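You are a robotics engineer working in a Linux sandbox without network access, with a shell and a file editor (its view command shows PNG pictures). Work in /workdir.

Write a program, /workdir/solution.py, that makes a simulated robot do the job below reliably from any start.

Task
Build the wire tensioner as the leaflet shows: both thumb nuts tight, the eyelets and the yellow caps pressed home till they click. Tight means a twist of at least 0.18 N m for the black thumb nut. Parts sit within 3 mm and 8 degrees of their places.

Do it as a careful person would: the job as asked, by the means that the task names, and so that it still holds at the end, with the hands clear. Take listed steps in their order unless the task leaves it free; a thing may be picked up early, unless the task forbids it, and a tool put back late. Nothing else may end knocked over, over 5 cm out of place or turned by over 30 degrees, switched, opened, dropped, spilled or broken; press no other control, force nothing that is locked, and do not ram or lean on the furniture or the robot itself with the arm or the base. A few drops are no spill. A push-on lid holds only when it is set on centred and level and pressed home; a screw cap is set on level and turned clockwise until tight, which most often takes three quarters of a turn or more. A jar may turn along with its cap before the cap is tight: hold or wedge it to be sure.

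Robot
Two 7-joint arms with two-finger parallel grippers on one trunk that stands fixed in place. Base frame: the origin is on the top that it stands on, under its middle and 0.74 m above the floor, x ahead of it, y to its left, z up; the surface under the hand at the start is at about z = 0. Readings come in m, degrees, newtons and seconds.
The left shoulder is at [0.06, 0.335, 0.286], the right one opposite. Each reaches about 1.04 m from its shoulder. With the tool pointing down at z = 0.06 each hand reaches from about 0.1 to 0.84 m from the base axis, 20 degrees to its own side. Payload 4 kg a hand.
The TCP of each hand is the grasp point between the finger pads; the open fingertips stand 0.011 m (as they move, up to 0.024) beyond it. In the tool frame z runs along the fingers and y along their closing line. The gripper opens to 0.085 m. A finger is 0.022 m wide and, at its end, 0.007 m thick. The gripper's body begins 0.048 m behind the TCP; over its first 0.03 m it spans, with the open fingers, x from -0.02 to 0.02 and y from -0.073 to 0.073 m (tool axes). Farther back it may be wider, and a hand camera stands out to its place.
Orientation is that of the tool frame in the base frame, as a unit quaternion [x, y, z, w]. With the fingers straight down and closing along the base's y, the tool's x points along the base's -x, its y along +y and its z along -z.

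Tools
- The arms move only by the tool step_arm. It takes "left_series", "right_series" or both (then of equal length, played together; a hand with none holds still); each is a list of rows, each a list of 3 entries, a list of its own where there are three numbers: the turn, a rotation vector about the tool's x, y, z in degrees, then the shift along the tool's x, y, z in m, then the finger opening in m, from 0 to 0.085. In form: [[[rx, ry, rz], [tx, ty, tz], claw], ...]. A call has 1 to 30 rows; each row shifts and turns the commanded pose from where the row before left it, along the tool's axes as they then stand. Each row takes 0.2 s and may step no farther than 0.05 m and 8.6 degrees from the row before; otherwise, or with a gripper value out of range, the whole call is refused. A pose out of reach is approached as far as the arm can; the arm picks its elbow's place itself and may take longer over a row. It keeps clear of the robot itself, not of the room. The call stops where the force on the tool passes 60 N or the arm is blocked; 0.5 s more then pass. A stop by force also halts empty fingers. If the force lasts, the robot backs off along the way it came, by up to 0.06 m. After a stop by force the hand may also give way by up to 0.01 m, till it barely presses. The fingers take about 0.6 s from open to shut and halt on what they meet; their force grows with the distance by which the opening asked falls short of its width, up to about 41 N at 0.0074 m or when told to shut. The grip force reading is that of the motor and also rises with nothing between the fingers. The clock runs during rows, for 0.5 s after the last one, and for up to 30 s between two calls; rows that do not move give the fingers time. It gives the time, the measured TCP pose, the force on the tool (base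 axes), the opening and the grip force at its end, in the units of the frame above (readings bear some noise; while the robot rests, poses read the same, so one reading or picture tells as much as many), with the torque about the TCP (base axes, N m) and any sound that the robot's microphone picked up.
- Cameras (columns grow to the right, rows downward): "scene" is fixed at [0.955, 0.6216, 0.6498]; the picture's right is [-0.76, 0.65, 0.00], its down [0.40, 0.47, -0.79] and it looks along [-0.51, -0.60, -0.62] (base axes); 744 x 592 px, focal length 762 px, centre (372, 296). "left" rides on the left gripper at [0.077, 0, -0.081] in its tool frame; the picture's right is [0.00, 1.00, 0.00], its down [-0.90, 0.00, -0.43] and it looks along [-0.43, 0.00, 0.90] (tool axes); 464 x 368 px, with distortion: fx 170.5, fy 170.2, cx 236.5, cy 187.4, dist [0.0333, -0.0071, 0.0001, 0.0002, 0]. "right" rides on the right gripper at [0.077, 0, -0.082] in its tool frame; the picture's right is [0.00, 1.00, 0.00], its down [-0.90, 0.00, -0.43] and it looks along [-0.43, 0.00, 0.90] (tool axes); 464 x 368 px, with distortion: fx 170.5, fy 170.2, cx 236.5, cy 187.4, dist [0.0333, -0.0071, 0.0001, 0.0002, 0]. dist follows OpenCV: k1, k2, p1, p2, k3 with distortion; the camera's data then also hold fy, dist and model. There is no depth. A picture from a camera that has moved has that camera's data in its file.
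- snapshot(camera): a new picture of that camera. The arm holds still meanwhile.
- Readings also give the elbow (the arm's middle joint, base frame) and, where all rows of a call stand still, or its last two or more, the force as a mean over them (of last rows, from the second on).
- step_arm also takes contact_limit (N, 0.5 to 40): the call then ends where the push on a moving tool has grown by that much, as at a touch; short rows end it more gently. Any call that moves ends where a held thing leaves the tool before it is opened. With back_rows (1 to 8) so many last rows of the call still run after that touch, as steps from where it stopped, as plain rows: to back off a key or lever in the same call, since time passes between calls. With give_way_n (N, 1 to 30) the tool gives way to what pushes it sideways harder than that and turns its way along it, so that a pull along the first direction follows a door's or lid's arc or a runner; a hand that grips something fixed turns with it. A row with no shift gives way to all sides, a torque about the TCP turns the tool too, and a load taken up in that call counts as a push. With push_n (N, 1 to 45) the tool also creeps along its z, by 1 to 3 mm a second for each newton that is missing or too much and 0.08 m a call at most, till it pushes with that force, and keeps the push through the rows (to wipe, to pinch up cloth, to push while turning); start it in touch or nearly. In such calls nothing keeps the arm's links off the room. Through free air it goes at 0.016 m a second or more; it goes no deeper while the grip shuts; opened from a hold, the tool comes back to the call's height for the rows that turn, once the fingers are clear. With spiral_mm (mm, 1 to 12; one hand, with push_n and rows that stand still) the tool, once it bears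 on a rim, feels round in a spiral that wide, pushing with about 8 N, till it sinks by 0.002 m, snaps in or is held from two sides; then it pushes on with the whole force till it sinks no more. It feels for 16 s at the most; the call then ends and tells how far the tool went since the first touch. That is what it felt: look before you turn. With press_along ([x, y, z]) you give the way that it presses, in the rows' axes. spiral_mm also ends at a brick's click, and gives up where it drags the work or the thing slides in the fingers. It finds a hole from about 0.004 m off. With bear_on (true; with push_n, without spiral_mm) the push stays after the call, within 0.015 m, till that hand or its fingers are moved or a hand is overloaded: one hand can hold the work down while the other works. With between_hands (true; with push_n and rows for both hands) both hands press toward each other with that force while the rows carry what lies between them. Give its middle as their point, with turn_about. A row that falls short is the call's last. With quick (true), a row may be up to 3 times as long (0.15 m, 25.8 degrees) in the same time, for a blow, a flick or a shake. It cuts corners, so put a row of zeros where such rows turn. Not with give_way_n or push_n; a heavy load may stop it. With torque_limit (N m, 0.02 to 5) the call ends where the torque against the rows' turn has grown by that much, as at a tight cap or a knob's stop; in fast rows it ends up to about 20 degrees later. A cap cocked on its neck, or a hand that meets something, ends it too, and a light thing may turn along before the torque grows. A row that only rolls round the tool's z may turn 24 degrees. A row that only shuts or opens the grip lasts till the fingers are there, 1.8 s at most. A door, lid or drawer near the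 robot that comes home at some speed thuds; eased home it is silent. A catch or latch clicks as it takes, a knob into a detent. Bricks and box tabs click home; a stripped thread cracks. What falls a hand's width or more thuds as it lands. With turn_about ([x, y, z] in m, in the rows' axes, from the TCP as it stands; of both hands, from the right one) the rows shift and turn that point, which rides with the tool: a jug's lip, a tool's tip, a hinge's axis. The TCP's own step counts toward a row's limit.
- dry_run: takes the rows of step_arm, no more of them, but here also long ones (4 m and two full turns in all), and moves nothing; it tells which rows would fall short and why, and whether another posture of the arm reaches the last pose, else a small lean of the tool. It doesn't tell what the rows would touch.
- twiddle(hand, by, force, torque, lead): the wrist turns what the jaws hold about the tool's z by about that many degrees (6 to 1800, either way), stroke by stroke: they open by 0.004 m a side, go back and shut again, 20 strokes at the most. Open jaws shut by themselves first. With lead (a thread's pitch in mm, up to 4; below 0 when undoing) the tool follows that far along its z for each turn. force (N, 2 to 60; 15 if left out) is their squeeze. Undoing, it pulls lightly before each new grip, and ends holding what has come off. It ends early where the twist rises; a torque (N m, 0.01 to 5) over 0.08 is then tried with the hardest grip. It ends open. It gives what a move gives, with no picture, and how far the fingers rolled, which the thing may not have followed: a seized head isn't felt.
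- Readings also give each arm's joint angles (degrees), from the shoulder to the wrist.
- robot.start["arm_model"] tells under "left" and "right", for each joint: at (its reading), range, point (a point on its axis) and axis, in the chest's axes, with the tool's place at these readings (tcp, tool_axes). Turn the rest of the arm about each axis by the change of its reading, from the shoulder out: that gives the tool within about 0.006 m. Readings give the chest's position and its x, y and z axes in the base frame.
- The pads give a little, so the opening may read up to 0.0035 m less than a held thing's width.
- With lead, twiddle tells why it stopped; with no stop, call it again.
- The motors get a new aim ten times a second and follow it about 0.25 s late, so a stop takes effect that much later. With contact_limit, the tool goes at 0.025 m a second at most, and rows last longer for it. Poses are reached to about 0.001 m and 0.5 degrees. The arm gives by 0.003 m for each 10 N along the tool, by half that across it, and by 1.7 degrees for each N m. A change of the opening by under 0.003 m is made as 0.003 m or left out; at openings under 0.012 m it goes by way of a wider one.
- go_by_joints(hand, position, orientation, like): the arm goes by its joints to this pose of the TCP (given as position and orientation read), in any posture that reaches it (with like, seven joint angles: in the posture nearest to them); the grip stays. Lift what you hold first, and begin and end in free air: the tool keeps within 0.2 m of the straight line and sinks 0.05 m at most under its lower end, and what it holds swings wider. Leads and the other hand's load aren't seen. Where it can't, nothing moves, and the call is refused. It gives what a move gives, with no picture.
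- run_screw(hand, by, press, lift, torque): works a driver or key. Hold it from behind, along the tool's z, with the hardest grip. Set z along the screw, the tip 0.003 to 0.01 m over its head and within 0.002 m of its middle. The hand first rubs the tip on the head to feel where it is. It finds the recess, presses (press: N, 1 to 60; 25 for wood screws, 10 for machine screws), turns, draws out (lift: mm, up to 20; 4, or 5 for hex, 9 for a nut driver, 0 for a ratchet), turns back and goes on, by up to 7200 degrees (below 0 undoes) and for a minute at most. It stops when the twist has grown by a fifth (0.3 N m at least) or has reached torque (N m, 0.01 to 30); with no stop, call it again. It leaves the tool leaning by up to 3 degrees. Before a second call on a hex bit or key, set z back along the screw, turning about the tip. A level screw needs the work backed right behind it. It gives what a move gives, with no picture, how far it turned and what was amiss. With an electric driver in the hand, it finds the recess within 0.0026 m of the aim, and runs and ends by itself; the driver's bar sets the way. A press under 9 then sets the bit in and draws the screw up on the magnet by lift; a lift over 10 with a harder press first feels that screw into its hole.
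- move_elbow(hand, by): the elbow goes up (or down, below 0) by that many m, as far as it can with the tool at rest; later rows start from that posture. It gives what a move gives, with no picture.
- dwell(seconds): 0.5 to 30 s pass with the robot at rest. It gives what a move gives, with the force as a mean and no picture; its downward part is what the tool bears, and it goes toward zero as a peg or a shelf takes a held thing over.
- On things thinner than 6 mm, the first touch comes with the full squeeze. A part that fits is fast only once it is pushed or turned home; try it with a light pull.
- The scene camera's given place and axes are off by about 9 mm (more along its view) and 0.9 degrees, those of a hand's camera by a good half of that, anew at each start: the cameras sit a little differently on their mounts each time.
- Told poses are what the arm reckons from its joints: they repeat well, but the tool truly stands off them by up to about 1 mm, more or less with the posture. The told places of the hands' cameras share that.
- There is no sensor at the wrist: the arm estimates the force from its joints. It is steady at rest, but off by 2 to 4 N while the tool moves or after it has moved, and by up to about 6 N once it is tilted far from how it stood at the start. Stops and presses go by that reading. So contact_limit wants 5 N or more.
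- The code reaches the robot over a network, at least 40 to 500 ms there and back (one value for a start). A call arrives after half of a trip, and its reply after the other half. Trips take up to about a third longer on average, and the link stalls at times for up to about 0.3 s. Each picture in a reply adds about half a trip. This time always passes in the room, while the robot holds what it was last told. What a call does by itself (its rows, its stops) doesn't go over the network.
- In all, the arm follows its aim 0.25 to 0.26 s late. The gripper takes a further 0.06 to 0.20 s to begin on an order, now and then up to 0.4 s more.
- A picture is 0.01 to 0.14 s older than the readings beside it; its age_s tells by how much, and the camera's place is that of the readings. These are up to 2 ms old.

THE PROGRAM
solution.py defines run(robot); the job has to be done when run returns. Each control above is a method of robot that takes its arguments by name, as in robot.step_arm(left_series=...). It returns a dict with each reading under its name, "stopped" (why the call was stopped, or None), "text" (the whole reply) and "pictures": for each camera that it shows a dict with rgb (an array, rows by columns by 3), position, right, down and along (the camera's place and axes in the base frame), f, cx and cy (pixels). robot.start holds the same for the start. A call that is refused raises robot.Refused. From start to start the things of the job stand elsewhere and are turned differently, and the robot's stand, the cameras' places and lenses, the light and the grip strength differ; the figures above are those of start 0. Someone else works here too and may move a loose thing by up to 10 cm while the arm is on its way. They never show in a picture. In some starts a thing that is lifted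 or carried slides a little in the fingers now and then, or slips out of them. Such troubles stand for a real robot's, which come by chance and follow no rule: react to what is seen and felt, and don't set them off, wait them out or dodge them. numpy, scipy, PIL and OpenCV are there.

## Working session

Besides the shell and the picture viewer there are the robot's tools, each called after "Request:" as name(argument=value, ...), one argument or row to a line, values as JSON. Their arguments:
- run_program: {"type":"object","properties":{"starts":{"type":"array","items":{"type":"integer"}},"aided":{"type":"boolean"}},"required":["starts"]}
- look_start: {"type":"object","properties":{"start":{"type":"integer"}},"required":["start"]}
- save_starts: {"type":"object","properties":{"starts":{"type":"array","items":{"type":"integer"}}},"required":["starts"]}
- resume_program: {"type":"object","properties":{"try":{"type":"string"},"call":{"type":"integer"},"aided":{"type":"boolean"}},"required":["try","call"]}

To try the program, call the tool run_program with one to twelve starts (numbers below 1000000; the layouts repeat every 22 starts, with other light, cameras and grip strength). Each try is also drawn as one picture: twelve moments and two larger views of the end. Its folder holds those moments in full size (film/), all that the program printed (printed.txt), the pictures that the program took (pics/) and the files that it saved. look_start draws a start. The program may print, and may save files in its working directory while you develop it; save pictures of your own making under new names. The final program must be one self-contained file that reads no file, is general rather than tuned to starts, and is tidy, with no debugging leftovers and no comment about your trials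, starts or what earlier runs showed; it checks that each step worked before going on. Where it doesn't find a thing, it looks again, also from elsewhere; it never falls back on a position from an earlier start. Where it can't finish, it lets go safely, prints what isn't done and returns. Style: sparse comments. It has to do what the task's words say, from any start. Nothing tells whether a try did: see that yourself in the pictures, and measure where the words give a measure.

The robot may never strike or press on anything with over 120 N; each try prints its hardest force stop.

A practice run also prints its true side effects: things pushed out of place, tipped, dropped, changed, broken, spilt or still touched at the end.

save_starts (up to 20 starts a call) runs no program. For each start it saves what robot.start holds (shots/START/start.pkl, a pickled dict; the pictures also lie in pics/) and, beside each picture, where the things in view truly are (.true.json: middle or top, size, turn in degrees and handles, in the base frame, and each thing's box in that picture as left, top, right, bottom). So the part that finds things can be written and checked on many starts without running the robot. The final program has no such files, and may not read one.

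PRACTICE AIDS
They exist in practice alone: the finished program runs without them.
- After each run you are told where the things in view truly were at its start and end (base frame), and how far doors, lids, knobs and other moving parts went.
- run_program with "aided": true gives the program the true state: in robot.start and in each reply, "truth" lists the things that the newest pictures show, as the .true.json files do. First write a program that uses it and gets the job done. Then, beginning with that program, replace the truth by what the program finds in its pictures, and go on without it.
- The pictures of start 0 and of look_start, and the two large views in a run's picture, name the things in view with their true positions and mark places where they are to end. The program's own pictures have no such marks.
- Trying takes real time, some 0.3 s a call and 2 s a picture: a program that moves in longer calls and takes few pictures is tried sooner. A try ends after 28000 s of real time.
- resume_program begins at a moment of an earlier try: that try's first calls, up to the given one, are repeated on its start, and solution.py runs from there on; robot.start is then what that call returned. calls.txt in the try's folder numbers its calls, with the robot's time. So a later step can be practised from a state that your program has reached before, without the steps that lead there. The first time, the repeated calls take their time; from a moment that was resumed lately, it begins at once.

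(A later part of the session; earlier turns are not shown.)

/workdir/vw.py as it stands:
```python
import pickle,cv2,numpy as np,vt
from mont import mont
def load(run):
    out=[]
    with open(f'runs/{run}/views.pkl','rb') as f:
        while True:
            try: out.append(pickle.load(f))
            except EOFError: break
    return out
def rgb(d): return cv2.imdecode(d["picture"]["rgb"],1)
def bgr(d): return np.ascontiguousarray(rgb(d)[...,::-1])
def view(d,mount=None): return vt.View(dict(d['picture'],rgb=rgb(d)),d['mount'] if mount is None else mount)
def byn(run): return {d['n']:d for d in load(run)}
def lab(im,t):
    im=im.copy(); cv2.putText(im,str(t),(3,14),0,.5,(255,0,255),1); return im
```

View /workdir/m.png

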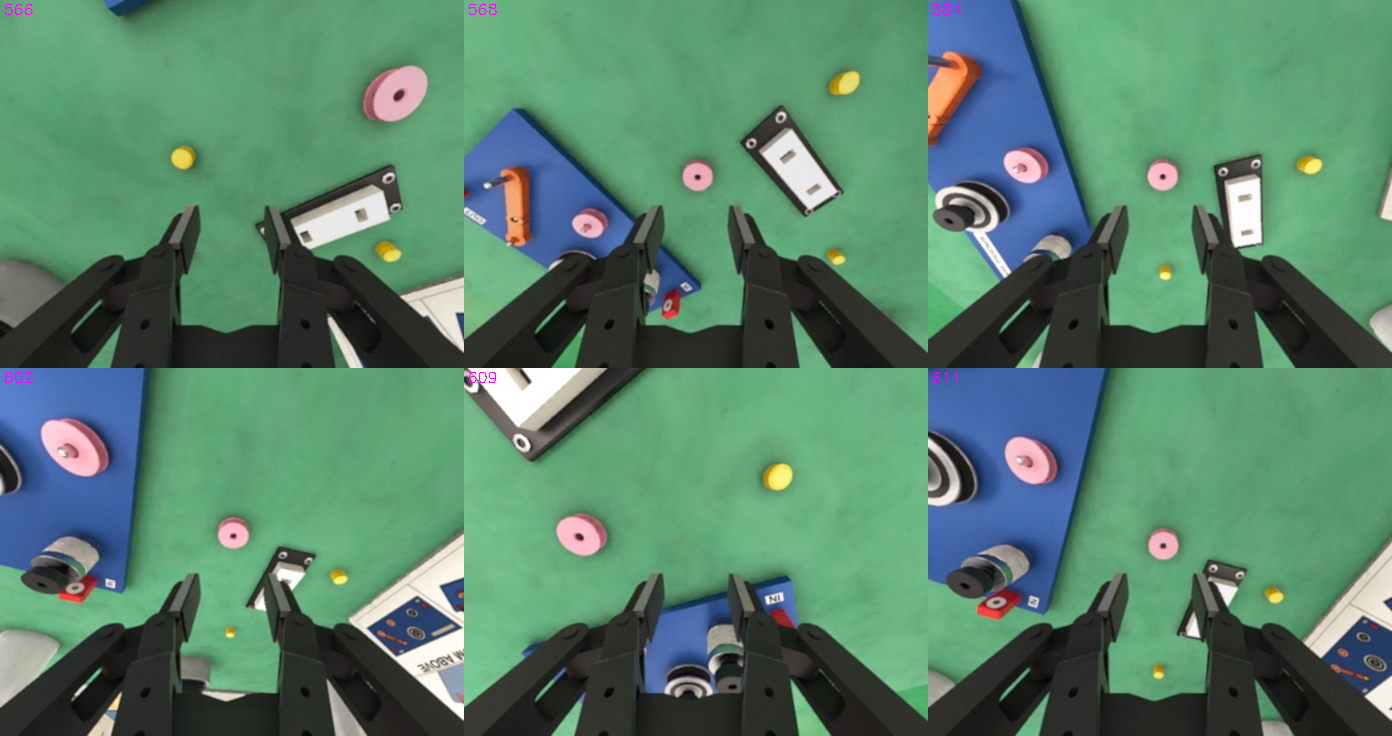

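```bash
cd /workdir && python rp.py 039_start148 0 22 | cut -c1-700; python rp.py 039_start148 455 612 | cut -c1-400
```

```text
5 ['locate_plate', 'views_of_plate'] ?yellow(748,435,0 s0.00 w0.85 158x10 d0.51) eyelet(608,-6,0 s0.78 w0.90 d0.35) ?plain(629,416,0 s0.00 w0.76 64x36 d0.43) ?plain(374,416,0 s0.00 w0.78 46x49 d0.37) ?plain(537,-45,0 s0.00 w0.93 39x36 d0.33)
7 ['locate_plate', 'views_of_plate'] pulley(153,114,0 s1.00 w0.93 d0.40) cap(278,34,0 s0.94 w0.91 d0.33) ?plain(428,415,0 s0.00 w0.81 43x44 d0.38) ?plain(684,415,0 s0.00 w0.82 55x37 d0.43)
9 ['locate_plate', 'views_of_plate'] lever(77,115,0 s0.79 w0.93 d0.49) pulley(153,125,0 s1.00 w0.93 d0.43) cap(209,-44,0 s0.94 w0.89 d0.44) cap(278,44,0 s1.00 w0.91 d0.36) cap(401,-147,0 s1.00 w0.91 d0.43) eyelet(615,7,0 s0.70 w0.90 d0.33) disc(147,123,0 s0.88 w0.66 d0.43) disc(442,-20,0 s0.91 w0.77 d0.33) nut(521,-86,0 s0.62 w0.27 d0.37) ?plain(544,-31,0 s0.00 w0.93 38x37 d0.33)
11 ['locate_plate', 'views_of_plate'] pulley(285,-30,0 s0.84 w0.94 d0.33) cap(271,44,0 s0.94 w0.91 d0.31) eyelet(613,9,0 s0.80 w0.88 d0.35) nut(517,-86,0 s0.62 w0.27 d0.36) ?plain(540,-30,0 s0.00 w0.93 38x37 d0.33) ?plain(376,429,0 s0.00 w0.81 40x40 d0.38)
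15 ['locate_plate', 'views_of_plate'] eyelet(602,-107,0 s0.80 w0.86 d0.43) eyelet(612,16,0 s0.28 w0.74 d0.36) pad(838,189,0 s0.97 w0.99 d0.50) nut(741,-72,0 s0.75 w0.28 d0.50) disc(759,161,0 s1.00 w0.63 d0.43) wheel(718,17,0 s0.94 w0.89 d0.44) nut(512,-82,0 s0.72 w0.27 d0.39) pad(536,-30,0 s0.94 w0.93 d0.35) ?plain(613,457,0 s0.00 w0.88 72x44 d0.42) pad(434,-18,0 s1.00 w0.77 d0.32)
17 ['locate_plate', 'views_of_plate'] cap(403,-148,0 s0.94 w0.91 d0.42) pulley(285,-30,0 s0.84 w0.94 d0.33) pulley(153,119,0 s0.97 w0.93 d0.43) lever(78,107,0 s0.77 w0.93 d0.48) eyelet(614,10,0 s0.96 w0.74 d0.38) ?plain(345,-73,0 s0.00 w1.00 72x163 d0.38) pad(442,-21,0 s1.00 w0.77 d0.35) nut(751,-73,0 s0.72 w0.28 d0.49) disc(151,118,0 s0.66 w0.61 d0.44) wheel(728,16,0 s1.00 w0.89 d0.45) disc(768,160,0 s1.00 w0.62 d0.46)
19 ['locate_plate', 'views_of_plate'] lever(79,102,0 s0.74 w0.83 d0.49) pulley(155,114,0 s1.00 w0.90 d0.43) cap(214,-53,0 s1.00 w0.81 d0.45) cap(271,44,0 s0.94 w0.86 d0.31) cap(405,-150,0 s1.00 w0.80 d0.43) eyelet(614,6,0 s0.76 w0.74 d0.33) disc(149,114,0 s0.66 w0.58 d0.44) pad(444,-25,0 s1.00 w0.77 d0.33) nut(522,-88,0 s0.62 w0.26 d0.38) pad(545,-35,0 s0.94 w0.93 d0.34)
21 ['locate_plate', 'views_of_plate'] pulley(149,109,0 s1.00 w0.58 d0.38) cap(275,31,0 s1.00 w0.86 d0.34) pulley(289,-42,0 s1.00 w0.94 d0.37) disc(439,-29,0 s1.00 w0.77 d0.34)
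ALL ?yellow(748,435,0 s0.00 w0.85 158x10 d0.51) eyelet(614,6,0 s0.76 w0.74 d0.33) pad(545,-35,0 s0.94 w0.93 d0.34) pulley(155,114,0 s1.00 w0.90 d0.43) cap(275,31,0 s1.00 w0.86 d0.34) lever(79,102,0 s0.74 w0.83 d0.49) cap(214,-53,0 s1.00 w0.81 d0.45) cap(405,-150,0 s1.00 w0.80 d0.43) pulley(149,109,0 s1.00 w0.58 d0.38) disc(439,-29,0 s1.00 w0.77 d0.34) nut(522,-88,0 s0.62 w0.26 d0.38) pulley(289,-42,0 s1.00 w0.94 d0.37) eyelet(602,-107,0 s0.80 w0.86 d0.43) pad(838,189,0 s0.97 w0.99 d0.50) nut(751,-73,0 s0.72 w0.28 d0.49) disc(768,160,0 s1.00 w0.62 d0.46) wheel(728,16,0 s1.00 w0.89 d0.45) ?plain(613,457,0 s0.00 w0.88 72x44 d0.42) ?plain(345,-73,0 s0.00 w1.00 72x163 d0.38)
455 ['follow_plate', 'look'] cap(396,-149,0 s0.91 w0.71 d0.23)
459 ['aim_at', 'look'] pulley(149,117,0 s0.94 w0.51 d0.13) cap(274,36,0 s0.97 w0.77 d0.23) cap(206,-52,0 s0.94 w0.71 d0.22) pulley(287,-35,0 s0.97 w0.89 d0.19) pad(148,122,0 s0.62 w0.63 d0.34) ?plain(343,-60,0 s0.00 w0.95 88x149 d0.19)
463 ['aim_at', 'look'] cap(206,-52,0 s0.94 w0.71 d0.22) pulley(287,-35,0 s0.97 w0.89 d0.19) cap(272,40,0 s1.00 w0.77 d0.25) pulley(149,117,0 s0.97 w0.51 d0.20)
465 ['views_round', 'look'] cap(206,-52,0 s0.94 w0.71 d0.22) pulley(149,117,0 s0.97 w0.51 d0.18)
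467 ['views_round', 'look'] cap(206,-49,0 s0.97 w0.71 d0.23) pulley(288,-34,0 s1.00 w0.89 d0.21) cap(273,39,0 s0.94 w0.77 d0.17) pulley(149,116,0 s0.97 w0.51 d0.18)
470 ['views_round', 'look'] cap(271,38,0 s1.00 w0.77 d0.23) cap(204,-50,0 s0.91 w0.71 d0.19) pulley(149,117,0 s0.97 w0.51 d0.18)
472 ['aim_at', 'look'] cap(396,-149,0 s0.91 w0.71 d0.23) pulley(288,-34,0 s1.00 w0.89 d0.21) cap(272,40,0 s1.00 w0.77 d0.26) pulley(149,117,0 s0.91 w0.51 d0.20) pad(149,117,0 s0.59 w0.46 d0.20)
474 ['aim_at', 'look'] cap(206,-48,0 s1.00 w0.71 d0.30) pulley(288,-34,0 s1.00 w0.89 d0.29) pulley(150,116,0 s1.00 w0.46 d0.20) cap(273,39,0 s0.94 w0.77 d0.23)
476 ['views_round', 'look'] cap(204,-47,0 s0.88 w0.71 d0.32) pulley(149,117,0 s0.97 w0.46 d0.18)
478 ['views_round', 'look'] cap(206,-49,0 s1.00 w0.71 d0.23) pulley(288,-34,0 s1.00 w0.89 d0.21) cap(273,39,0 s0.94 w0.77 d0.17) pulley(150,116,0 s0.97 w0.46 d0.18)
480 ['views_round', 'look'] cap(271,38,0 s1.00 w0.77 d0.23) cap(204,-50,0 s0.97 w0.71 d0.19) pulley(149,117,0 s0.97 w0.46 d0.18)
482 ['aim_at', 'look'] cap(204,-50,0 s0.97 w0.71 d0.19) pulley(149,117,0 s0.91 w0.46 d0.20) pad(149,117,0 s0.56 w0.47 d0.20)
484 ['aim_at', 'look'] cap(206,-48,0 s1.00 w0.71 d0.30) pulley(288,-34,0 s1.00 w0.89 d0.29) pulley(150,116,0 s0.97 w0.46 d0.20) cap(273,39,0 s0.94 w0.77 d0.23)
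490 ['set_aside', 'look'] cap(206,-48,0 s1.00 w0.71 d0.30) pulley(290,-34,0 s1.00 w0.89 d0.32) cap(396,-149,0 s0.91 w0.71 d0.23) pad(282,-35,0 s0.66 w0.64 d0.33)
496 ['set_aside', 'look'] cap(206,-48,0 s1.00 w0.71 d0.30) pulley(289,-35,0 s1.00 w0.89 d0.32) cap(396,-149,0 s0.91 w0.71 d0.23) pulley(451,25,0 s0.97 w1.00 d0.19)
498 ['aim_at', 'look'] cap(289,40,0 s0.62 w0.67 d0.29) pulley(451,25,0 s0.88 w1.00 d0.20) pad(451,25,0 s0.56 w0.53 d0.20)
500 ['aim_at', 'look'] cap(206,-48,0 s1.00 w0.71 d0.30) pulley(289,-35,0 s1.00 w0.89 d0.32) cap(396,-149,0 s0.91 w0.71 d0.23) pulley(451,25,0 s0.97 w1.00 d0.20) pad(281,-35,0 s0.62 w0.58 d0.33)
506 ['set_aside', 'look'] cap(399,-148,0 s0.47 w0.71 d0.30) pulley(289,-35,0 s1.00 w0.89 d0.32) cap(276,38,0 s1.00 w0.67 d0.28)
512 ['set_aside', 'look'] cap(276,37,0 s1.00 w0.67 d0.28) pulley(425,-0,0 s0.97 w1.00 d0.20) pad(425,-1,0 s0.53 w0.67 d0.20)
514 ['aim_at', 'look'] cap(276,37,0 s1.00 w0.67 d0.28) pulley(425,-0,0 s0.94 w0.95 d0.20)
520 ['set_aside', 'look'] cap(399,-148,0 s0.50 w0.70 d0.30) pulley(289,-35,0 s1.00 w0.89 d0.32) cap(276,37,0 s1.00 w0.67 d0.28)
526 ['set_aside', 'look'] cap(276,37,0 s1.00 w0.67 d0.28) pulley(425,-1,0 s0.97 w1.00 d0.20)
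528 ['aim_at', 'look'] cap(275,37,0 s1.00 w0.67 d0.27) pulley(425,-0,0 s0.94 w1.00 d0.20) pad(426,-1,0 s0.59 w0.51 d0.20)
530 ['aim_at', 'look'] cap(206,-48,0 s1.00 w0.71 d0.30) pulley(289,-35,0 s1.00 w0.89 d0.30) cap(400,-148,0 s1.00 w0.70 d0.28) pulley(426,-0,0 s0.97 w0.51 d0.20) pad(282,-35,0 s0.62 w0.58 d0.30)
533 ['views_round', 'look'] cap(276,38,0 s0.69 w0.67 d0.25) pulley(426,-0,0 s0.97 w0.51 d0.18)
535 ['views_round', 'look'] cap(227,-54,0 s0.38 w0.51 d0.30) cap(398,-150,0 s0.97 w0.70 d0.18) pulley(425,-1,0 s0.97 w0.51 d0.18)
538 ['views_round', 'look'] cap(273,37,0 s0.84 w0.67 d0.16) cap(206,-51,0 s0.97 w0.71 d0.19) pulley(287,-34,0 s0.94 w0.89 d0.15) pulley(425,0,0 s1.00 w0.51 d0.18)
540 ['aim_at', 'look'] cap(206,-51,0 s0.97 w0.71 d0.19) pulley(288,-35,0 s1.00 w0.89 d0.28) cap(399,-149,0 s1.00 w0.70 d0.27) pulley(425,-0,0 s0.91 w0.51 d0.20) pad(425,-0,0 s0.62 w0.54 d0.20)
543 ['aim_at', 'look'] pulley(287,-35,0 s0.91 w0.89 d0.19) pulley(425,-1,0 s1.00 w0.54 d0.21)
547 ['put_on', 'take'] 
550 ['follow_plate', 'look'] cap(206,-51,0 s0.97 w0.71 d0.19) cap(273,37,0 s0.84 w0.67 d0.16) pulley(426,-0,0 s0.97 w0.54 d0.25) ?plain(357,-81,0 s0.00 w0.92 46x120 d0.32)
559 ['follow_plate', 'look'] cap(206,-51,0 s0.97 w0.71 d0.19) cap(291,42,0 s0.62 w0.49 d0.33) pulley(426,0,0 s0.97 w0.54 d0.25) ?plain(357,-81,0 s0.00 w0.88 46x120 d0.32)
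561 ['views_round', 'look'] cap(207,-43,0 s0.19 w0.68 d0.26) cap(275,35,0 s0.94 w0.67 d0.25) pulley(425,-1,0 s1.00 w0.54 d0.18) cap(397,-150,0 s0.84 w0.70 d0.15)
563 ['views_round', 'look'] pulley(426,-0,0 s0.97 w0.54 d0.18)
566 ['views_round', 'look'] cap(396,-149,0 s1.00 w0.70 d0.26) cap(274,38,0 s0.97 w0.67 d0.15) pulley(425,-0,0 s0.97 w0.54 d0.18)
568 ['aim_at', 'look'] cap(207,-43,0 s0.19 w0.68 d0.26) pulley(426,-1,0 s0.94 w0.54 d0.19) cap(398,-150,0 s0.91 w0.70 d0.22) pad(425,-1,0 s0.59 w0.44 d0.20) ?plain(357,-80,0 s0.00 w0.88 47x121 d0.22)
570 ['aim_at', 'look'] cap(274,38,0 s0.97 w0.67 d0.15) pulley(426,-0,0 s0.94 w0.54 d0.19) cap(398,-149,0 s1.00 w0.70 d0.24)
576 ['set_aside', 'look'] cap(274,38,0 s0.97 w0.67 d0.15) cap(398,-149,0 s0.97 w0.70 d0.24) ?plain(356,-80,0 s0.00 w0.88 44x120 d0.24)
582 ['set_aside', 'look'] cap(274,38,0 s0.97 w0.67 d0.15) pulley(425,1,0 s1.00 w0.97 d0.19) cap(398,-149,0 s1.00 w0.70 d0.24)
584 ['aim_at', 'look'] cap(276,37,0 s1.00 w0.67 d0.29) pulley(425,1,0 s0.88 w0.97 d0.19) cap(398,-150,0 s0.94 w0.70 d0.24) pad(425,1,0 s0.62 w0.49 d0.20)
586 ['aim_at', 'look'] cap(276,36,0 s1.00 w0.67 d0.27) cap(208,-52,0 s0.97 w0.68 d0.30) pulley(425,0,0 s0.97 w0.90 d0.19) ?plain(356,-81,0 s0.00 w0.88 48x122 d0.19)
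592 ['set_aside', 'look'] cap(275,36,0 s1.00 w0.67 d0.27) cap(208,-52,0 s0.97 w0.68 d0.30) ?plain(356,-81,0 s0.00 w0.88 48x122 d0.19)
598 ['set_aside', 'look'] cap(276,35,0 s1.00 w0.67 d0.27) cap(209,-52,0 s1.00 w0.68 d0.30) pulley(426,0,0 s1.00 w0.92 d0.19) ?plain(356,-81,0 s0.00 w0.88 48x122 d0.19)
600 ['aim_at', 'look'] cap(275,36,0 s1.00 w0.67 d0.27) cap(208,-51,0 s1.00 w0.68 d0.30) pulley(427,0,0 s0.97 w0.92 d0.20) pad(427,0,0 s0.56 w0.52 d0.20) ?plain(356,-81,0 s0.00 w0.88 48x123 d0.20)
602 ['aim_at', 'look'] cap(208,-51,0 s1.00 w0.68 d0.30) cap(399,-148,0 s1.00 w0.70 d0.27) pulley(427,1,0 s0.97 w0.52 d0.19)
604 ['views_round', 'look'] cap(210,-51,0 s0.56 w0.67 d0.31) cap(398,-150,0 s0.94 w0.70 d0.17) pulley(427,0,0 s1.00 w0.52 d0.18)
606 ['views_round', 'look'] cap(273,46,0 s0.25 w0.67 d0.25) pulley(427,1,0 s0.97 w0.52 d0.18)
609 ['views_round', 'look'] pulley(426,0,0 s1.00 w0.52 d0.18) cap(273,37,0 s0.97 w0.67 d0.15)
611 ['aim_at', 'look'] cap(208,-50,0 s1.00 w0.67 d0.35) cap(398,-149,0 s0.97 w0.70 d0.27) pulley(427,1,0 s0.88 w0.52 d0.19) pad(427,0,0 s0.62 w0.48 d0.20)
ALL cap(273,37,0 s0.97 w0.67 d0.15) cap(208,-50,0 s1.00 w0.67 d0.35) cap(398,-149,0 s0.97 w0.70 d0.27) ?plain(609,622,0 s0.00 w0.94 26x17 d0.20) ?plain(525,683,0 s0.00 w0.93 23x20 d0.20) ?plain(239,536,0 s0.00 w0.87 17x21 d0.22) cap(640,577,0 s0.31 w0.99 d0.20) cap(698,577,0 s0.19 w1.00 d0.21) ?plain(666,582,0 s0.00 w0.95 21x18 d0.20) ?plain(733,583,0 s0.00 w0.98 23x18 d0.22) ?plain(734,516,0 s0.0
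```

```bash
cd /workdir && grep -n "pulley" runs/039_start148/log.txt | head -20 | cut -c1-200
```

```text
14:[21 41s] BEARINGS (513.1,-234.7,0.0 y-88.3) yellow 746,441; eyelet 608,7; pad 539,-33; pulley 150,116; cap 275,39; lever 76,105; cap 209,-50; cap 399,-148; disc 145,117; pad 438,-23; nut 516,-86; p
331:[455 1100s] STEP pulley on the plate real 1733
332:[455 1100s]   pick left pulley (287.3,-34.2,0.0 y-0.0) (287,-34,25 h-60 t0) direct e3.2 s1.00 w0.57
335:[459 1112s] !! the pulley needs another grip
336:[459 1112s] STEP pulley on the plate real 1741
337:[459 1112s]   pick right pulley (149.4,117.2,0.0 y-0.0) (151,120,27 h60 t-15) aside e4.2 s0.81 w0.90
340:[463 1122s] !! the pulley is not where it was
341:[463 1122s] STEP pulley on the plate real 1748
346:[470 1133s]   examined pulley -> pulley (149.2,116.7,0.0 y0.0)  tilt 0 doubt 0 []
347:[470 1133s]   pick right pulley (149.2,116.7,0.0 y0.0) (149,117,25 h75 t0) direct e1.9 s1.00 w0.51
349:[472 1138s] !! the pulley needs another grip
350:[472 1138s] STEP pulley on the plate real 1763
351:[472 1138s]   pick right pulley (149.3,117.2,0.0 y-0.0) (151,119,27 h45 t-15) aside e3.8 s0.91 w0.51
353:[474 1140s] !! the pulley is not where it was
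354:[474 1140s] STEP pulley on the plate real 1766
358:[480 1149s]   examined pulley -> pulley (149.4,116.7,0.0 y0.0)  tilt 0 doubt 0 []
359:[480 1149s]   pick right pulley (149.4,116.7,0.0 y0.0) (149,117,25 h105 t0) direct e1.9 s1.00 w0.46
361:[482 1154s] !! the pulley needs another grip
362:[482 1154s] STEP pulley on the plate real 1779
363:[482 1154s]   pick right pulley (149.2,117.0,0.0 y0.0) (151,119,27 h45 t-15) aside e3.8 s0.91 w0.46
```

```bash
cd /workdir && sed -n '1,22p' runs/039_start133/log.txt | cut -c1-420; awk '/STEP lower steel/{f=1} f' runs/039_start133/log.txt | head -190 | cut -c1-230 | grep -v "feel\|height\|plate ("
```

```text
[2 2s]     move_elbow {'by': 0.2} (490.4,409.6,303.5 y179.9) F [0.3, -1.4, -0.3] op 0.0853 q [20, 21, 44, 86, -15, 78, -155] []
[4 10s]   flew right (274,-588,250 h-50 t0) [-16, 8, 40, 111, -6, 63, 8]
[5 15s]   flew left (280,71,169 h60 t-0) [54, 15, 6, 118, -2, 47, -107]
[7 18s]   flew left (276,101,239 h0 t-0) [44, 6, -2, 114, 0, 60, -47]
[9 21s]   flew left (288,131,169 h-76 t-0) [33, 11, -10, 123, 3, 46, 31]
[11 25s]   flew left (322,197,218 h-105 t20) [1, 6, -6, 123, -23, 56, 112]
[12 25s]   located 4 (294.3,99.7,0.0 y-89.3) [0.4 4.5 4.3] [ 0.09 -1.12 -0.09]
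[13 31s]   flew left (276,588,249 h50 t-0) [-22, 8, 32, 110, -5, 63, 6]
[15 39s]   flew right (324,92,170 h165 t0) [43, 35, -24, 87, 16, 61, 94]
[17 42s]   flew right (303,68,169 h105 t0) [52, 30, -10, 95, 6, 56, 41]
[19 46s]   flew right (267,84,168 h30 t0) [69, 29, 9, 96, -5, 56, -28]
[22 50s]     move_elbow {'by': 0.2} (209.4,122.1,148.4 y-15.0) F [-0.3, 0.5, -1.2] op 0.0853 q [98, 35, 21, 95, 10, 55, -101] []
[22 50s]   flew right (209,122,148 h-15 t20) [98, 35, 21, 95, 10, 55, -101]
[23 50s]   located 4 (295.0,100.8,0.0 y-90.1) [ 0.4 -4.3 -1.7] [-0.04  0.07 -0.31]
[23 50s] BEARINGS (541.2,176.4,0.0 y-0.3) lever 230,-268; pulley 442,-283; eyelet 425,-212; cap 275,-113; cap 114,55; pulley 463,-142; cap 493,94; pad 120,132; pad 90,204; plain 429,7; yellow -43,-333; cap -38,-101; eyelet 457,202; wheel 217,345; nut 327,299; nut 403,316; disc 434,176; pad 491,399; plain -54,94; disc 444,-290
[23 50s] STEP eyelet in the IN slot real 50
[23 50s]   pick right eyelet (425.0,-212.4,0.0 y61.2) (424,-213,28 h61 t-15) aside e4.3 s0.78 w0.81
[24 58s]   flew right (429,-205,106 h61 t-15) [23, 34, -4, 102, 13, 56, 26]
[26 60s]   flew right (426,-214,52 h58 t-15) [22, 40, -3, 105, 14, 49, 24]
[27 63s]     feel free [0.  0.  0.5] F 1.1
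[29 65s]   took (426.6,-213.3,0.0 y58.3) s0.78 op 22.1 in hand [-0.1  0.   0.7]
[30 67s]   flew right (433,-95,107 h30 t-15) [31, 41, -1, 88, 0, 66, -2]
[117 204s] STEP lower steel disc real 233
[120 212s]   flew left (275,588,251 h50 t0) [-9, 9, 47, 111, -7, 63, 9]
[122 220s]   flew right (-23,189,70 h-30 t-0) [102, 44, 5, 88, -5, 48, -125]
[126 232s]     move_elbow {'by': 0.2} (-128.8,188.2,47.2 y-120.0) F [-0.1, 1.9, -1.2] op 0.0353 q [95, 60, -17, 64, 0, 72, 135] []
[126 232s]   flew right (-129,188,47 h-120 t20) [95, 60, -17, 64, 0, 72, 135]
[128 264s]   flew right (-44,229,68 h-150 t-0) [99, 48, -2, 78, 2, 53, 108]
[129 264s]   examined disc -> None (-54.4,93.9,0.0 y0.5)  tilt 0 doubt 0 []
[131 278s]   flew right (-54,234,69 h150 t-0) [102, 50, 2, 76, -2, 55, 50]
[134 284s]     move_elbow {'by': 0.2} (13.1,126.6,47.2 y-150.1) F [0.2, 1.2, -0.8] op 0.0353 q [74, 48, -18, 92, -4, 52, 125] []
[134 284s]   flew right (13,127,47 h-150 t20) [74, 48, -18, 92, -4, 52, 125]
[136 293s]   flew right (-56,234,68 h150 t0) [103, 49, 2, 76, -2, 55, 50]
[137 293s]   examined disc -> disc (-97.4,136.4,25.4 y-7.6) askew tilt 71 doubt 0 []
[137 293s]   pick right disc (-97.4,136.4,25.4 y-7.6) (-117,125,34 h-150 t-51) aside e-1.0 s1.00 w0.80
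[137 293s] !! no clear way for the right arm
[137 293s] STEP lower steel disc real 377
[138 301s]   pick left disc (-97.4,136.4,25.4 y-7.6) (-117,125,34 h-150 t-51) aside e-0.7 s1.00 w0.80
[141 313s]     move_elbow {'by': 0.2} (274.8,-587.4,251.4 y-50.1) F [0.0, -0.4, -0.8] op 0.0491 q [2, 11, 61, 111, -10, 64, 14] []
[141 313s]   flew right (275,-587,251 h-50 t0) [2, 11, 61, 111, -10, 64, 14]
[141 313s] !! no clear way for the left arm
[141 313s] STEP lower steel disc real 401
[141 313s]   pick left disc (-97.4,136.4,25.4 y-7.6) (-112,128,44 h-150 t-21) aside e0.4 s1.00 w0.80
[141 313s] !! no clear way for the left arm
[141 313s] STEP lower steel disc real 411
[141 313s]   pick right disc (-97.4,136.4,25.4 y-7.6) (-115,126,36 h30 t51) aside e0.7 s1.00 w0.80
[141 313s] !! no clear way for the right arm
[141 313s] STEP lower steel disc real 418
[141 313s]   pick left disc (-97.4,136.4,25.4 y-7.6) (-117,125,34 h-150 t-51) aside e2.3 s1.00 w0.80
[141 313s] !! no clear way for the left arm
[141 313s] STEP lower steel disc real 425
[141 313s]   pick right disc (-97.4,136.4,25.4 y-7.6) (-117,125,34 h-150 t-51) aside e2.4 s1.00 w0.80
[141 313s] !! no clear way for the right arm
[141 313s] STEP lower steel disc real 433
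[141 313s]   pick right disc (-97.4,136.4,25.4 y-7.6) (-103,133,48 h-150 t9) aside e2.5 s1.00 w0.80
[144 353s]     move_elbow {'by': 0.2} (-99.2,135.6,127.5 y-150.1) F [0.4, 1.0, -1.4] op 0.0491 q [94, 38, -16, 90, 2, 55, 102] []
[144 353s]   flew right (-99,136,128 h-150 t9) [94, 38, -16, 90, 2, 55, 102]
[145 353s] !! the disc is not where it was
[145 353s] STEP lower steel disc real 470
[146 356s]   flew right (-125,176,48 h180 t20) [90, 48, -15, 92, -14, 39, 91]
[148 368s]   flew right (-66,162,46 h180 t20) [82, 46, -17, 97, -13, 37, 97]
[149 368s]   examined disc -> None (-167.2,65.0,0.0 y83.6)  tilt 0 doubt 0 []
[150 376s]   flew right (-57,209,69 h150 t0) [102, 46, 1, 82, -1, 51, 49]
[153 381s]     move_elbow {'by': 0.2} (13.6,101.1,46.9 y-150.0) F [0.6, -0.1, -2.1] op 0.0491 q [81, 45, -6, 98, -16, 50, 136] []
[153 381s]   flew right (14,101,47 h-150 t20) [81, 45, -6, 98, -16, 50, 136]
[155 387s]   flew right (14,101,47 h-150 t20) [81, 45, -6, 98, -16, 50, 136]
[156 387s]   examined disc -> None (-122.1,135.2,0.0 y83.1)  tilt 0 doubt 0 []
[157 393s]   flew right (-42,199,68 h150 t-0) [104, 45, 6, 85, -5, 50, 53]
[160 398s]     move_elbow {'by': 0.2} (26.4,92.2,47.2 y-149.9) F [-0.3, 1.0, -1.6] op 0.0491 q [72, 46, -17, 99, -6, 49, 129] []
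[160 398s]   flew right (26,92,47 h-150 t20) [72, 46, -17, 99, -6, 49, 129]
[162 407s]   flew right (14,184,69 h150 t0) [101, 43, 10, 90, -10, 47, 63]
[163 407s]   examined disc -> disc (-79.6,118.3,33.2 y-0.4) askew tilt 55 doubt 0 []
[163 407s]   pick right disc (-79.6,118.3,33.2 y-0.4) (-82,116,57 h-130 t15) aside e0.7 s1.00 w0.77
[164 411s]   flew right (-75,124,135 h-131 t15) [89, 40, -17, 85, -2, 65, 128]
[165 411s] !! the disc is not where it was
[165 411s] STEP lower steel disc real 561
[166 414s]   flew right (-141,161,47 h-150 t20) [93, 52, -14, 82, -10, 53, 114]
[169 427s]   flew right (-130,-121,109 h150 t-0) [126, 17, -7, 132, 5, 31, 12]
[171 437s]   flew right (-183,-80,68 h120 t-0) [135, 29, 1, 123, -1, 28, -13]
[172 437s]   examined disc -> disc (-97.1,25.7,28.6 y-117.5) askew tilt 50 doubt 0 []
[172 437s]   pick right disc (90.0,202.8,0.0 y0.0) (90,203,24 h-15 t0) direct e2.3 s0.72 w0.72
[172 437s] !! no clear way for the right arm
[172 437s] STEP lower steel disc real 602
[173 444s]   pick right disc (90.0,202.8,0.0 y0.0) (90,203,24 h-45 t0) direct e2.6 s0.72 w0.72
[173 444s] !! no clear way for the right arm
[173 444s] STEP lower steel disc real 613
[173 444s]   pick right disc (90.0,202.8,0.0 y0.0) (90,203,24 h30 t0) direct e2.7 s0.72 w0.72
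[176 461s]     move_elbow {'by': 0.2} (90.9,202.7,103.7 y30.3) F [0.4, -1.3, -0.8] op 0.0491 q [100, 43, 24, 85, -20, 56, -40] []
[176 461s]   flew right (91,203,104 h30 t-0) [100, 43, 24, 85, -20, 56, -40]
[179 464s]     move_elbow {'by': 0.2} (91.1,203.2,49.9 y29.5) F [0.0, 0.5, 0.0] op 0.0491 q [94, 47, 14, 87, -13, 48, -47] []
[179 464s]   flew right (91,203,50 h30 t0) [94, 47, 14, 87, -13, 48, -47]
[183 470s]   took (90.9,203.4,0.0 y0.0) s1.00 op 35.3 in hand [-0.   0.  -0.3]
[184 472s]   flew right (256,177,147 h76 t0) [69, 40, 1, 80, -1, 60, 8]
[186 475s]   flew right (261,176,94 h75 t-0) [70, 44, 2, 83, -2, 54, 8]
[190 482s]     threaded True [ 0.1 -0.1 -0.6] rest 0.0 entry 44.5
[190 482s]     let go, part at (260.0,175.2,13.4 y74.8)
[193 486s]   flew right (260,176,148 h75 t-0) [69, 40, 2, 79, -1, 61, 7]
[194 486s] STEP lower pad real 660
[194 486s]   pick right pad (120.6,130.4,0.0 y0.0) (121,130,25 h75 t0) direct e1.7 s0.97 w0.98
[195 488s]   flew right (120,130,105 h75 t0) [82, 34, 0, 100, 0, 46, -7]
[197 490s]   flew right (122,132,50 h75 t-0) [83, 40, 2, 102, -2, 38, -6]
[201 496s]   took (121.0,131.7,0.0 y-0.0) s1.00 op 25.6 in hand [-0.7  0.   0.9]
[202 497s]   flew right (260,176,149 h75 t-0) [69, 40, 1, 79, -1, 61, 7]
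[204 499s]   flew right (260,176,96 h75 t0) [70, 44, 2, 83, -2, 54, 8]
[210 506s]     search True 5.0,-1.1:-0.0/6 0.2,0.1:1.5/6
[210 506s]     threaded True [ 0.2  0.1 35. ] rest 0.0 entry 36.5
[210 506s]     let go, part at (260.4,175.6,57.0 y75.0)
[213 510s]   flew right (260,176,148 h75 t0) [69, 40, 1, 80, -1, 61, 8]
[214 510s] STEP upper pad real 690
[214 510s]   pick left pad (488.0,401.5,0.0 y-0.0) (490,403,27 h30 t-15) aside e3.9 s1.00 w1.00
[216 518s]   flew right (272,-588,250 h-50 t0) [-10, 8, 46, 111, -7, 63, 9]
[218 523s]     move_elbow {'by': 0.2} (498.5,408.3,105.2 y29.8) F [0.3, 0.6, 1.0] op 0.0491 q [-1, 42, 21, 88, -19, 68, -2] []
[218 523s]   flew left (498,408,105 h30 t-15) [-1, 42, 21, 88, -19, 68, -2]
[220 525s]   flew left (491,398,52 h30 t-15) [0, 46, 20, 92, -20, 60, -1]
[223 531s] !! the fingers missed the pad
[223 531s] STEP upper pad real 706
[224 532s] !! found no pad that can be taken and fitted
[224 532s] STEP upper pad real 710
[225 538s]   flew left (278,72,170 h60 t0) [74, 16, 30, 119, -11, 48, -98]
[227 541s]   flew left (276,101,238 h-0 t-0) [65, 6, 21, 114, -2, 60, -43]
[229 545s]   flew left (286,131,169 h-75 t-0) [51, 10, 12, 124, -3, 45, 37]
[231 548s]   flew left (321,197,217 h-105 t20) [21, 6, 17, 123, -26, 58, 116]
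[232 548s]   located 4 (294.4,99.6,0.0 y-89.4) [0.5 4.7 4.3] [ 0.13 -1.17 -0.08]
[234 557s]     move_elbow {'by': 0.2} (275.6,588.1,249.8 y49.7) F [0.0, 0.4, -0.9] op 0.0496 q [-23, 8, 32, 110, -5, 64, 7] []
[234 557s]   flew left (276,588,250 h50 t-0) [-23, 8, 32, 110, -5, 64, 7]
[235 564s]   flew right (-22,191,70 h-30 t0) [106, 44, 12, 88, -11, 49, -121]
[239 578s]     move_elbow {'by': 0.2} (-125.6,189.7,48.7 y-119.7) F [0.2, 0.0, -1.5] op 0.0496 q [99, 59, -7, 64, -8, 72, 140] []
[239 578s]   flew right (-126,190,49 h-120 t20) [99, 59, -7, 64, -8, 72, 140]
[241 582s]   flew right (84,64,47 h-150 t20) [74, 42, -2, 103, -17, 50, 147]
[242 582s]   examined pad -> None (-51.4,96.6,0.0 y81.8)  tilt 0 doubt 0 []
[243 587s]   flew right (-34,200,68 h-180 t-0) [104, 45, 7, 85, -6, 50, 85]
[245 595s]   flew right (50,94,108 h120 t-0) [108, 31, 23, 108, -17, 44, 45]
[247 602s]   flew right (51,95,107 h120 t-0) [108, 32, 23, 108, -17, 44, 45]
[248 602s]   examined pad -> None (-110.5,89.5,0.0 y86.9)  tilt 0 doubt 0 []
[249 604s]   flew right (-0,162,69 h120 t-0) [110, 42, 20, 95, -19, 46, 39]
[251 608s]   flew right (42,97,48 h-150 t20) [71, 46, -16, 98, -6, 50, 132]
[253 618s]   flew right (-72,229,67 h-180 t-0) [102, 50, -3, 76, 4, 55, 74]
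[254 618s]   examined pad -> None (-93.4,131.8,0.0 y87.4)  tilt 0 doubt 0 []
[255 620s]   flew right (-83,312,68 h180 t0) [102, 60, -2, 51, 2, 68, 76]
[257 624s]   flew right (-37,143,69 h-150 t0) [94, 40, -11, 97, 10, 43, 100]
[259 633s]   flew right (-26,190,68 h120 t0) [106, 44, 11, 88, -10, 49, 29]
[260 633s]   examined pad -> None (-160.1,201.1,0.0 y0.7)  tilt 0 doubt 0 []
[260 633s]   search for pad 0
[261 636s]   flew right (-25,144,69 h150 t-0) [101, 40, 2, 98, -1, 43, 51]
[264 650s]   flew right (-234,-52,108 h119 t-0) [132, 29, -5, 111, 4, 41, -20]
[267 656s]     move_elbow {'by': 0.2} (-185.6,-48.7,47.1 y30.1) F [-1.3, 0.2, -0.3] op 0.0496 q [157, 39, 16, 115, 15, 36, -127] []
[267 656s]   flew right (-186,-49,47 h30 t20) [157, 39, 16, 115, 15, 36, -127]
[268 656s]   examined pad -> None (-146.8,84.7,0.0 y77.4)  tilt 0 doubt 0 []
[269 663s]   flew right (-269,119,86 h60 t20) [140, 44, 6, 88, 22, 45, -92]
[271 676s]   flew right (-220,33,86 h-0 t20) [147, 45, 17, 88, 3, 62, -135]
[272 676s]   examined pad -> pad (-112.5,155.1,42.4 y-83.0) askew tilt 50 doubt 0 []
[272 676s]   pick right pad (-112.5,155.1,42.4 y-83.0) (-103,155,62 h1 t-40) aside e-1.8 s1.00 w0.84
[272 676s] !! no clear way for the right arm
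[272 676s] STEP upper pad real 873
[273 682s]   pick right pad (-112.5,155.1,42.4 y-83.0) (-97,155,61 h1 t-20) aside e-1.4 s1.00 w0.84
[273 682s] !! no clear way for the right arm
[273 682s] STEP upper pad real 881
[273 682s]   pick right pad (-112.5,155.1,42.4 y-83.0) (-100,155,63 h-179 t10) aside e-1.3 s1.00 w0.84
[273 682s] !! no clear way for the right arm
[273 682s] STEP upper pad real 886
[273 682s]   pick right pad (-112.5,155.1,42.4 y-83.0) (-99,155,62 h-179 t30) aside e-1.0 s1.00 w0.84
[273 682s] !! no clear way for the right arm
[273 682s] STEP upper pad real 891
[273 682s]   pick right pad (-112.5,155.1,42.4 y-83.0) (-103,155,62 h1 t-40) aside e1.2 s1.00 w0.84
[273 682s] !! no clear way for the right arm
[273 682s] STEP upper pad real 896
[273 682s]   pick right pad (-112.5,155.1,42.4 y-83.0) (-97,155,61 h1 t-20) aside e1.6 s1.00 w0.84
[273 682s] !! no clear way for the right arm
[273 682s] STEP upper pad real 901
[273 682s]   pick right pad (-112.5,155.1,42.4 y-83.0) (-100,155,63 h-179 t10) aside e1.7 s1.00 w0.84
[273 682s] !! no clear way for the right arm
[273 682s] STEP upper pad real 906
[273 682s]   pick right pad (-112.5,155.1,42.4 y-83.0) (-99,155,62 h-179 t30) aside e2.0 s1.00 w0.84
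[273 682s] !! no clear way for the right arm
[273 682s] STEP upper pad real 912
[273 682s]   pick left pad (-112.5,155.1,42.4 y-83.0) (-115,155,64 h-179 t-10) aside e3.2 s1.00 w0.84
[273 682s] !! no clear way for the right arm
[273 682s] STEP upper pad real 918
[273 682s]   pick left pad (-112.5,155.1,42.4 y-83.0) (-115,155,64 h-179 t-10) aside e3.2 s1.00 w0.84
[273 682s] !! no clear way for the right arm
[273 682s] STEP upper pad real 924
[273 682s]   pick left pad (-112.5,155.1,42.4 y-83.0) (-115,155,64 h-179 t-10) aside e3.2 s1.00 w0.84
[273 682s] !! no clear way for the right arm
[273 682s] STEP upper pad real 929
[273 682s]   pick left pad (-112.5,155.1,42.4 y-83.0) (-115,155,64 h-179 t-10) aside e3.2 s1.00 w0.84
[273 682s] !! no clear way for the right arm
[273 682s] STEP upper pad real 936
[273 682s]   pick left pad (-112.5,155.1,42.4 y-83.0) (-115,155,64 h-179 t-10) aside e3.2 s1.00 w0.84
[273 682s] !! no clear way for the right arm
[273 682s] STEP upper pad real 942
[273 682s]   pick left pad (-112.5,155.1,42.4 y-83.0) (-115,155,64 h-179 t-10) aside e3.2 s1.00 w0.84
[273 682s] !! no clear way for the right arm
[273 682s] STEP upper pad real 947
[273 682s]   pick left pad (-112.5,155.1,42.4 y-83.0) (-115,155,64 h-179 t-10) aside e3.2 s1.00 w0.84
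[273 682s] !! no clear way for the right arm
[273 682s] STEP upper pad real 953
[273 682s]   pick left pad (-112.5,155.1,42.4 y-83.0) (-115,155,64 h-179 t-10) aside e3.2 s1.00 w0.84
[273 682s] !! no clear way for the right arm
[273 682s] STEP upper pad real 959
[273 682s]   pick left pad (-112.5,155.1,42.4 y-83.0) (-115,155,64 h-179 t-10) aside e3.2 s1.00 w0.84
[273 682s] !! no clear way for the right arm
[273 682s] STEP upper pad real 965
```

View /workdir/runs/039_start133/film.png

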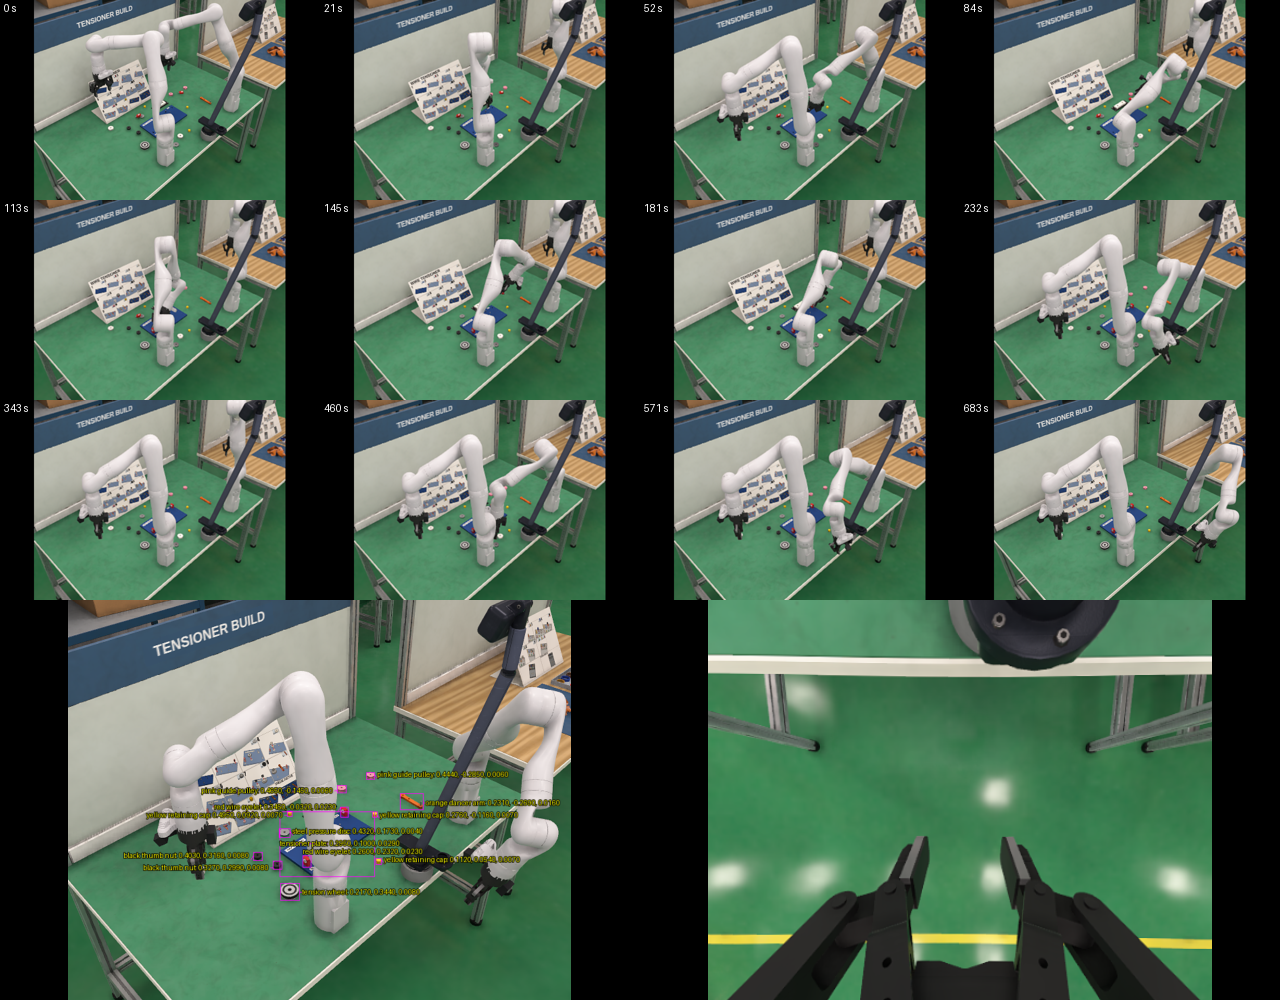

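```bash
cd /workdir && for s in 150 153; do echo == $s; grep -n "fingers missed" -B6 -A9 runs/039_start$s/log.txt | cut -c1-190; done; grep -n "^[0-9]* " runs/039_start133/calls.txt | sed -n '218,226p' | cut -c1-200; echo == 140; sed -n '/STEP eyelet in the OUT/,/STEP lower steel/p' runs/039_start140/log.txt | cut -c1-170 | grep -v "flew\|move_elbow"
```

```text
== 150
114-[165 259s]     height -0.1(0.97)
115-[165 259s] STEP upper pad real 287
116-[165 259s]   pick right pad (158.0,337.0,0.0 y0.0) (163,334,28 h-30 t-30) aside e4.1 s1.00 w0.94
117-[166 262s]   flew right (181,323,102 h-30 t-30) [75, 58, 21, 61, -51, 70, -72]
118-[168 264s]   flew right (164,333,53 h-29 t-30) [77, 62, 21, 62, -54, 66, -70]
119-[169 266s]     feel free [ 0.1 -0.3 -0.5] F -0.3
120:[171 269s] !! the fingers missed the pad
121-[171 269s] STEP upper pad real 296
122-[174 274s]     move_elbow {'by': 0.2} (188.9,241.4,66.5 y30.0) F [0.8, -0.5, -0.3] op 0.0495 q [87, 51, 20, 74, -18, 57, -35] []
123-[174 274s]   flew right (189,241,66 h30 t0) [87, 51, 20, 74, -18, 57, -35]
124-[176 279s]   flew right (170,200,66 h150 t0) [70, 47, -13, 84, 12, 50, 63]
125-[178 282s]   flew right (278,353,44 h120 t20) [59, 64, -15, 55, -4, 51, 57]
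126-[179 282s]   examined pad -> None (159.1,335.6,0.0 y-0.0)  tilt 0 doubt 1 []
127-[180 284s]   flew right (375,282,46 h120 t20) [47, 62, -18, 60, -3, 51, 67]
128-[182 287s]   flew right (184,196,67 h120 t0) [74, 46, -5, 85, 4, 49, 40]
129-[184 290s]   flew right (319,208,66 h180 t0) [55, 54, -19, 69, 18, 60, 104]
== 153
94-[137 218s]     height -0.1(1.00)
95-[137 218s] STEP lower pad real 244
96-[137 218s]   pick right pad (405.6,307.4,0.0 y0.0) (406,305,27 h90 t15) aside e3.8 s0.97 w0.98
97-[138 221s]   flew right (405,296,105 h90 t15) [60, 57, 6, 54, -15, 57, 40]
98-[140 223s]   flew right (406,304,51 h90 t15) [60, 62, 6, 54, -17, 53, 41]
99-[141 226s]     feel free [ 0.9 -0.6  1.2] F 0.6
100:[143 229s] !! the fingers missed the pad
101-[143 229s] STEP lower pad real 253
102-[145 232s]   flew right (294,229,67 h90 t0) [73, 53, 12, 68, -11, 60, 30]
103-[147 234s]   flew right (466,184,66 h60 t-0) [58, 61, 18, 53, -17, 69, 16]
104-[150 238s]     move_elbow {'by': 0.2} (311.3,380.7,44.9 y30.3) F [0.3, 0.9, 1.2] op 0.0491 q [80, 66, 12, 46, 4, 54, -49] []
105-[150 238s]   flew right (311,381,45 h30 t20) [80, 66, 12, 46, 4, 54, -49]
106-[151 238s]   examined pad -> None (406.4,307.0,0.0 y-0.0)  tilt 0 doubt 1 []
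107-[152 242s]   flew right (453,139,66 h30 t-0) [51, 54, 2, 66, -1, 60, -19]
108-[154 244s]   flew right (301,291,66 h30 t0) [70, 62, 2, 48, -2, 70, -38]
109-[156 247s]   flew right (300,174,67 h-30 t-0) [73, 48, 15, 81, -14, 53, -84]
218:218 421.4 s step_arm
219:219 427.1 s step_arm
220:220 427.2 s snapshot
221:221 435.2 s dry_run
222:222 436.9 s step_arm
223:223 437.1 s snapshot
224:224 444.3 s step_arm
225:225 451.2 s dry_run
226:226 458.0 s step_arm
== 140
[63 126s] STEP eyelet in the OUT slot real 134
[64 127s]   pick right eyelet (78.4,123.9,0.0 y-113.3) (81,130,28 h67 t-15) aside e4.5 s0.81 w0.83
[70 144s]     feel free [-0.6  0.3  1.2] F 1.6
[72 147s] !! the fingers missed the eyelet
[72 147s] STEP eyelet in the OUT slot real 150
[80 161s]   examined eyelet -> eyelet (30.3,116.6,1.1 y66.4) askew tilt 8 doubt 1 []
[80 161s]   pick right eyelet (30.3,116.6,1.1 y66.4) (33,117,28 h157 t-17) aside e-0.8 s1.00 w0.83
[84 172s]     feel free [-0.6 -0.6 -0. ] F 1.3
[86 175s] !! the fingers missed the eyelet
[86 175s] STEP eyelet in the OUT slot real 173
[94 187s]   examined eyelet -> eyelet (29.5,116.2,0.2 y-113.4) askew tilt 8 doubt 2 []
[94 187s]   pick right eyelet (29.5,116.2,0.2 y-113.4) (25,115,27 h65 t-7) aside e0.6 s1.00 w0.83
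[98 200s]     feel free [0.8 0.1 0.3] F 2.0
[100 203s]   took (29.5,116.2,0.2 y-113.4) s1.00 op 22.7 in hand [-0.5  0.   0.4]
[104 212s]     feel touch [-0.6 -0.1  3.6] F 3.4
[104 212s]     let go, part at (449.5,49.9,2.1 y-120.2)
[108 216s]   aside (453,54,106 h60 t-10)
[108 216s]   pick left eyelet (450.3,48.2,0.0 y-119.9) (457,61,26 h-120 t45) direct e2.7 s0.87 w0.95
[113 233s]     feel free [ 0.7 -0.2  0.7] F 1.2
[116 236s]   took (450.1,46.2,0.0 y-120.4) s0.78 op 22.0 in hand [-0.5  0.   0.4]
[117 238s]     step_arm {} (415.2,41.7,104.2 y-111.9) F [2.7, -0.7, -0.7] op 0.0 q  ['stopped in row 4 (left hand): the held thing left the tool']
[117 238s] !! the eyelet slipped out of the fingers
[117 238s] STEP eyelet in the OUT slot real 231
[117 238s]     let go, part at (406.7,35.7,75.6 y-120.0)
[118 239s]   search for eyelet 0
[126 255s]   examined eyelet -> eyelet (413.5,49.6,2.9 y-119.6) askew tilt 13 doubt 0 []
[126 255s]   pick left eyelet (413.5,49.6,2.9 y-119.6) (420,48,34 h63 t-15) aside e-0.3 s1.00 w0.87
[132 273s]     feel touch [0.  0.6 1.3] F 1.5
[134 276s]   took (413.5,49.6,2.9 y-119.6) s1.00 op 22.0 in hand [-0.4  0.   1.3]
[138 286s]     feel touch [-0.1  0.6  1.1] F 0.8
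[138 286s]     let go, part at (449.9,250.7,-0.4 y120.4)
[142 289s]   aside (453,245,112 h-60 t-10)
[142 289s]   pick right eyelet (450.2,248.7,0.0 y120.1) (459,234,24 h120 t55) direct e2.5 s0.74 w0.90
[149 308s]     feel free [-0.9  0.2  0.4] F 2.4
[152 311s]   took (450.6,251.6,0.0 y120.5) s0.85 op 22.0 in hand [-0.6  0.  -0.4]
[154 314s]     plate (244.4,150.9,0.0 y-89.7) [] uncovered 0 lever 
[161 324s]     search True 5.7,-0.0:0.4/8 0.3,-0.2:2.2/6
[161 324s]     threaded True [ 0.3 -0.2  6.3] rest 4.0 entry 9.0
[166 329s]     step_arm {} (294.9,36.9,39.5 y90.2) F [0.0, -2.7, 13.5] op 0.022 q  ['heard: snap']
[167 330s]     press 26 True 6.9/8 6.4/11 5.6/14 5.5/17 1.8/14 1.8/3
[167 330s]     let go, part at (295.2,12.0,22.7 y15.0)
[169 332s] STEP lower steel disc real 331
```

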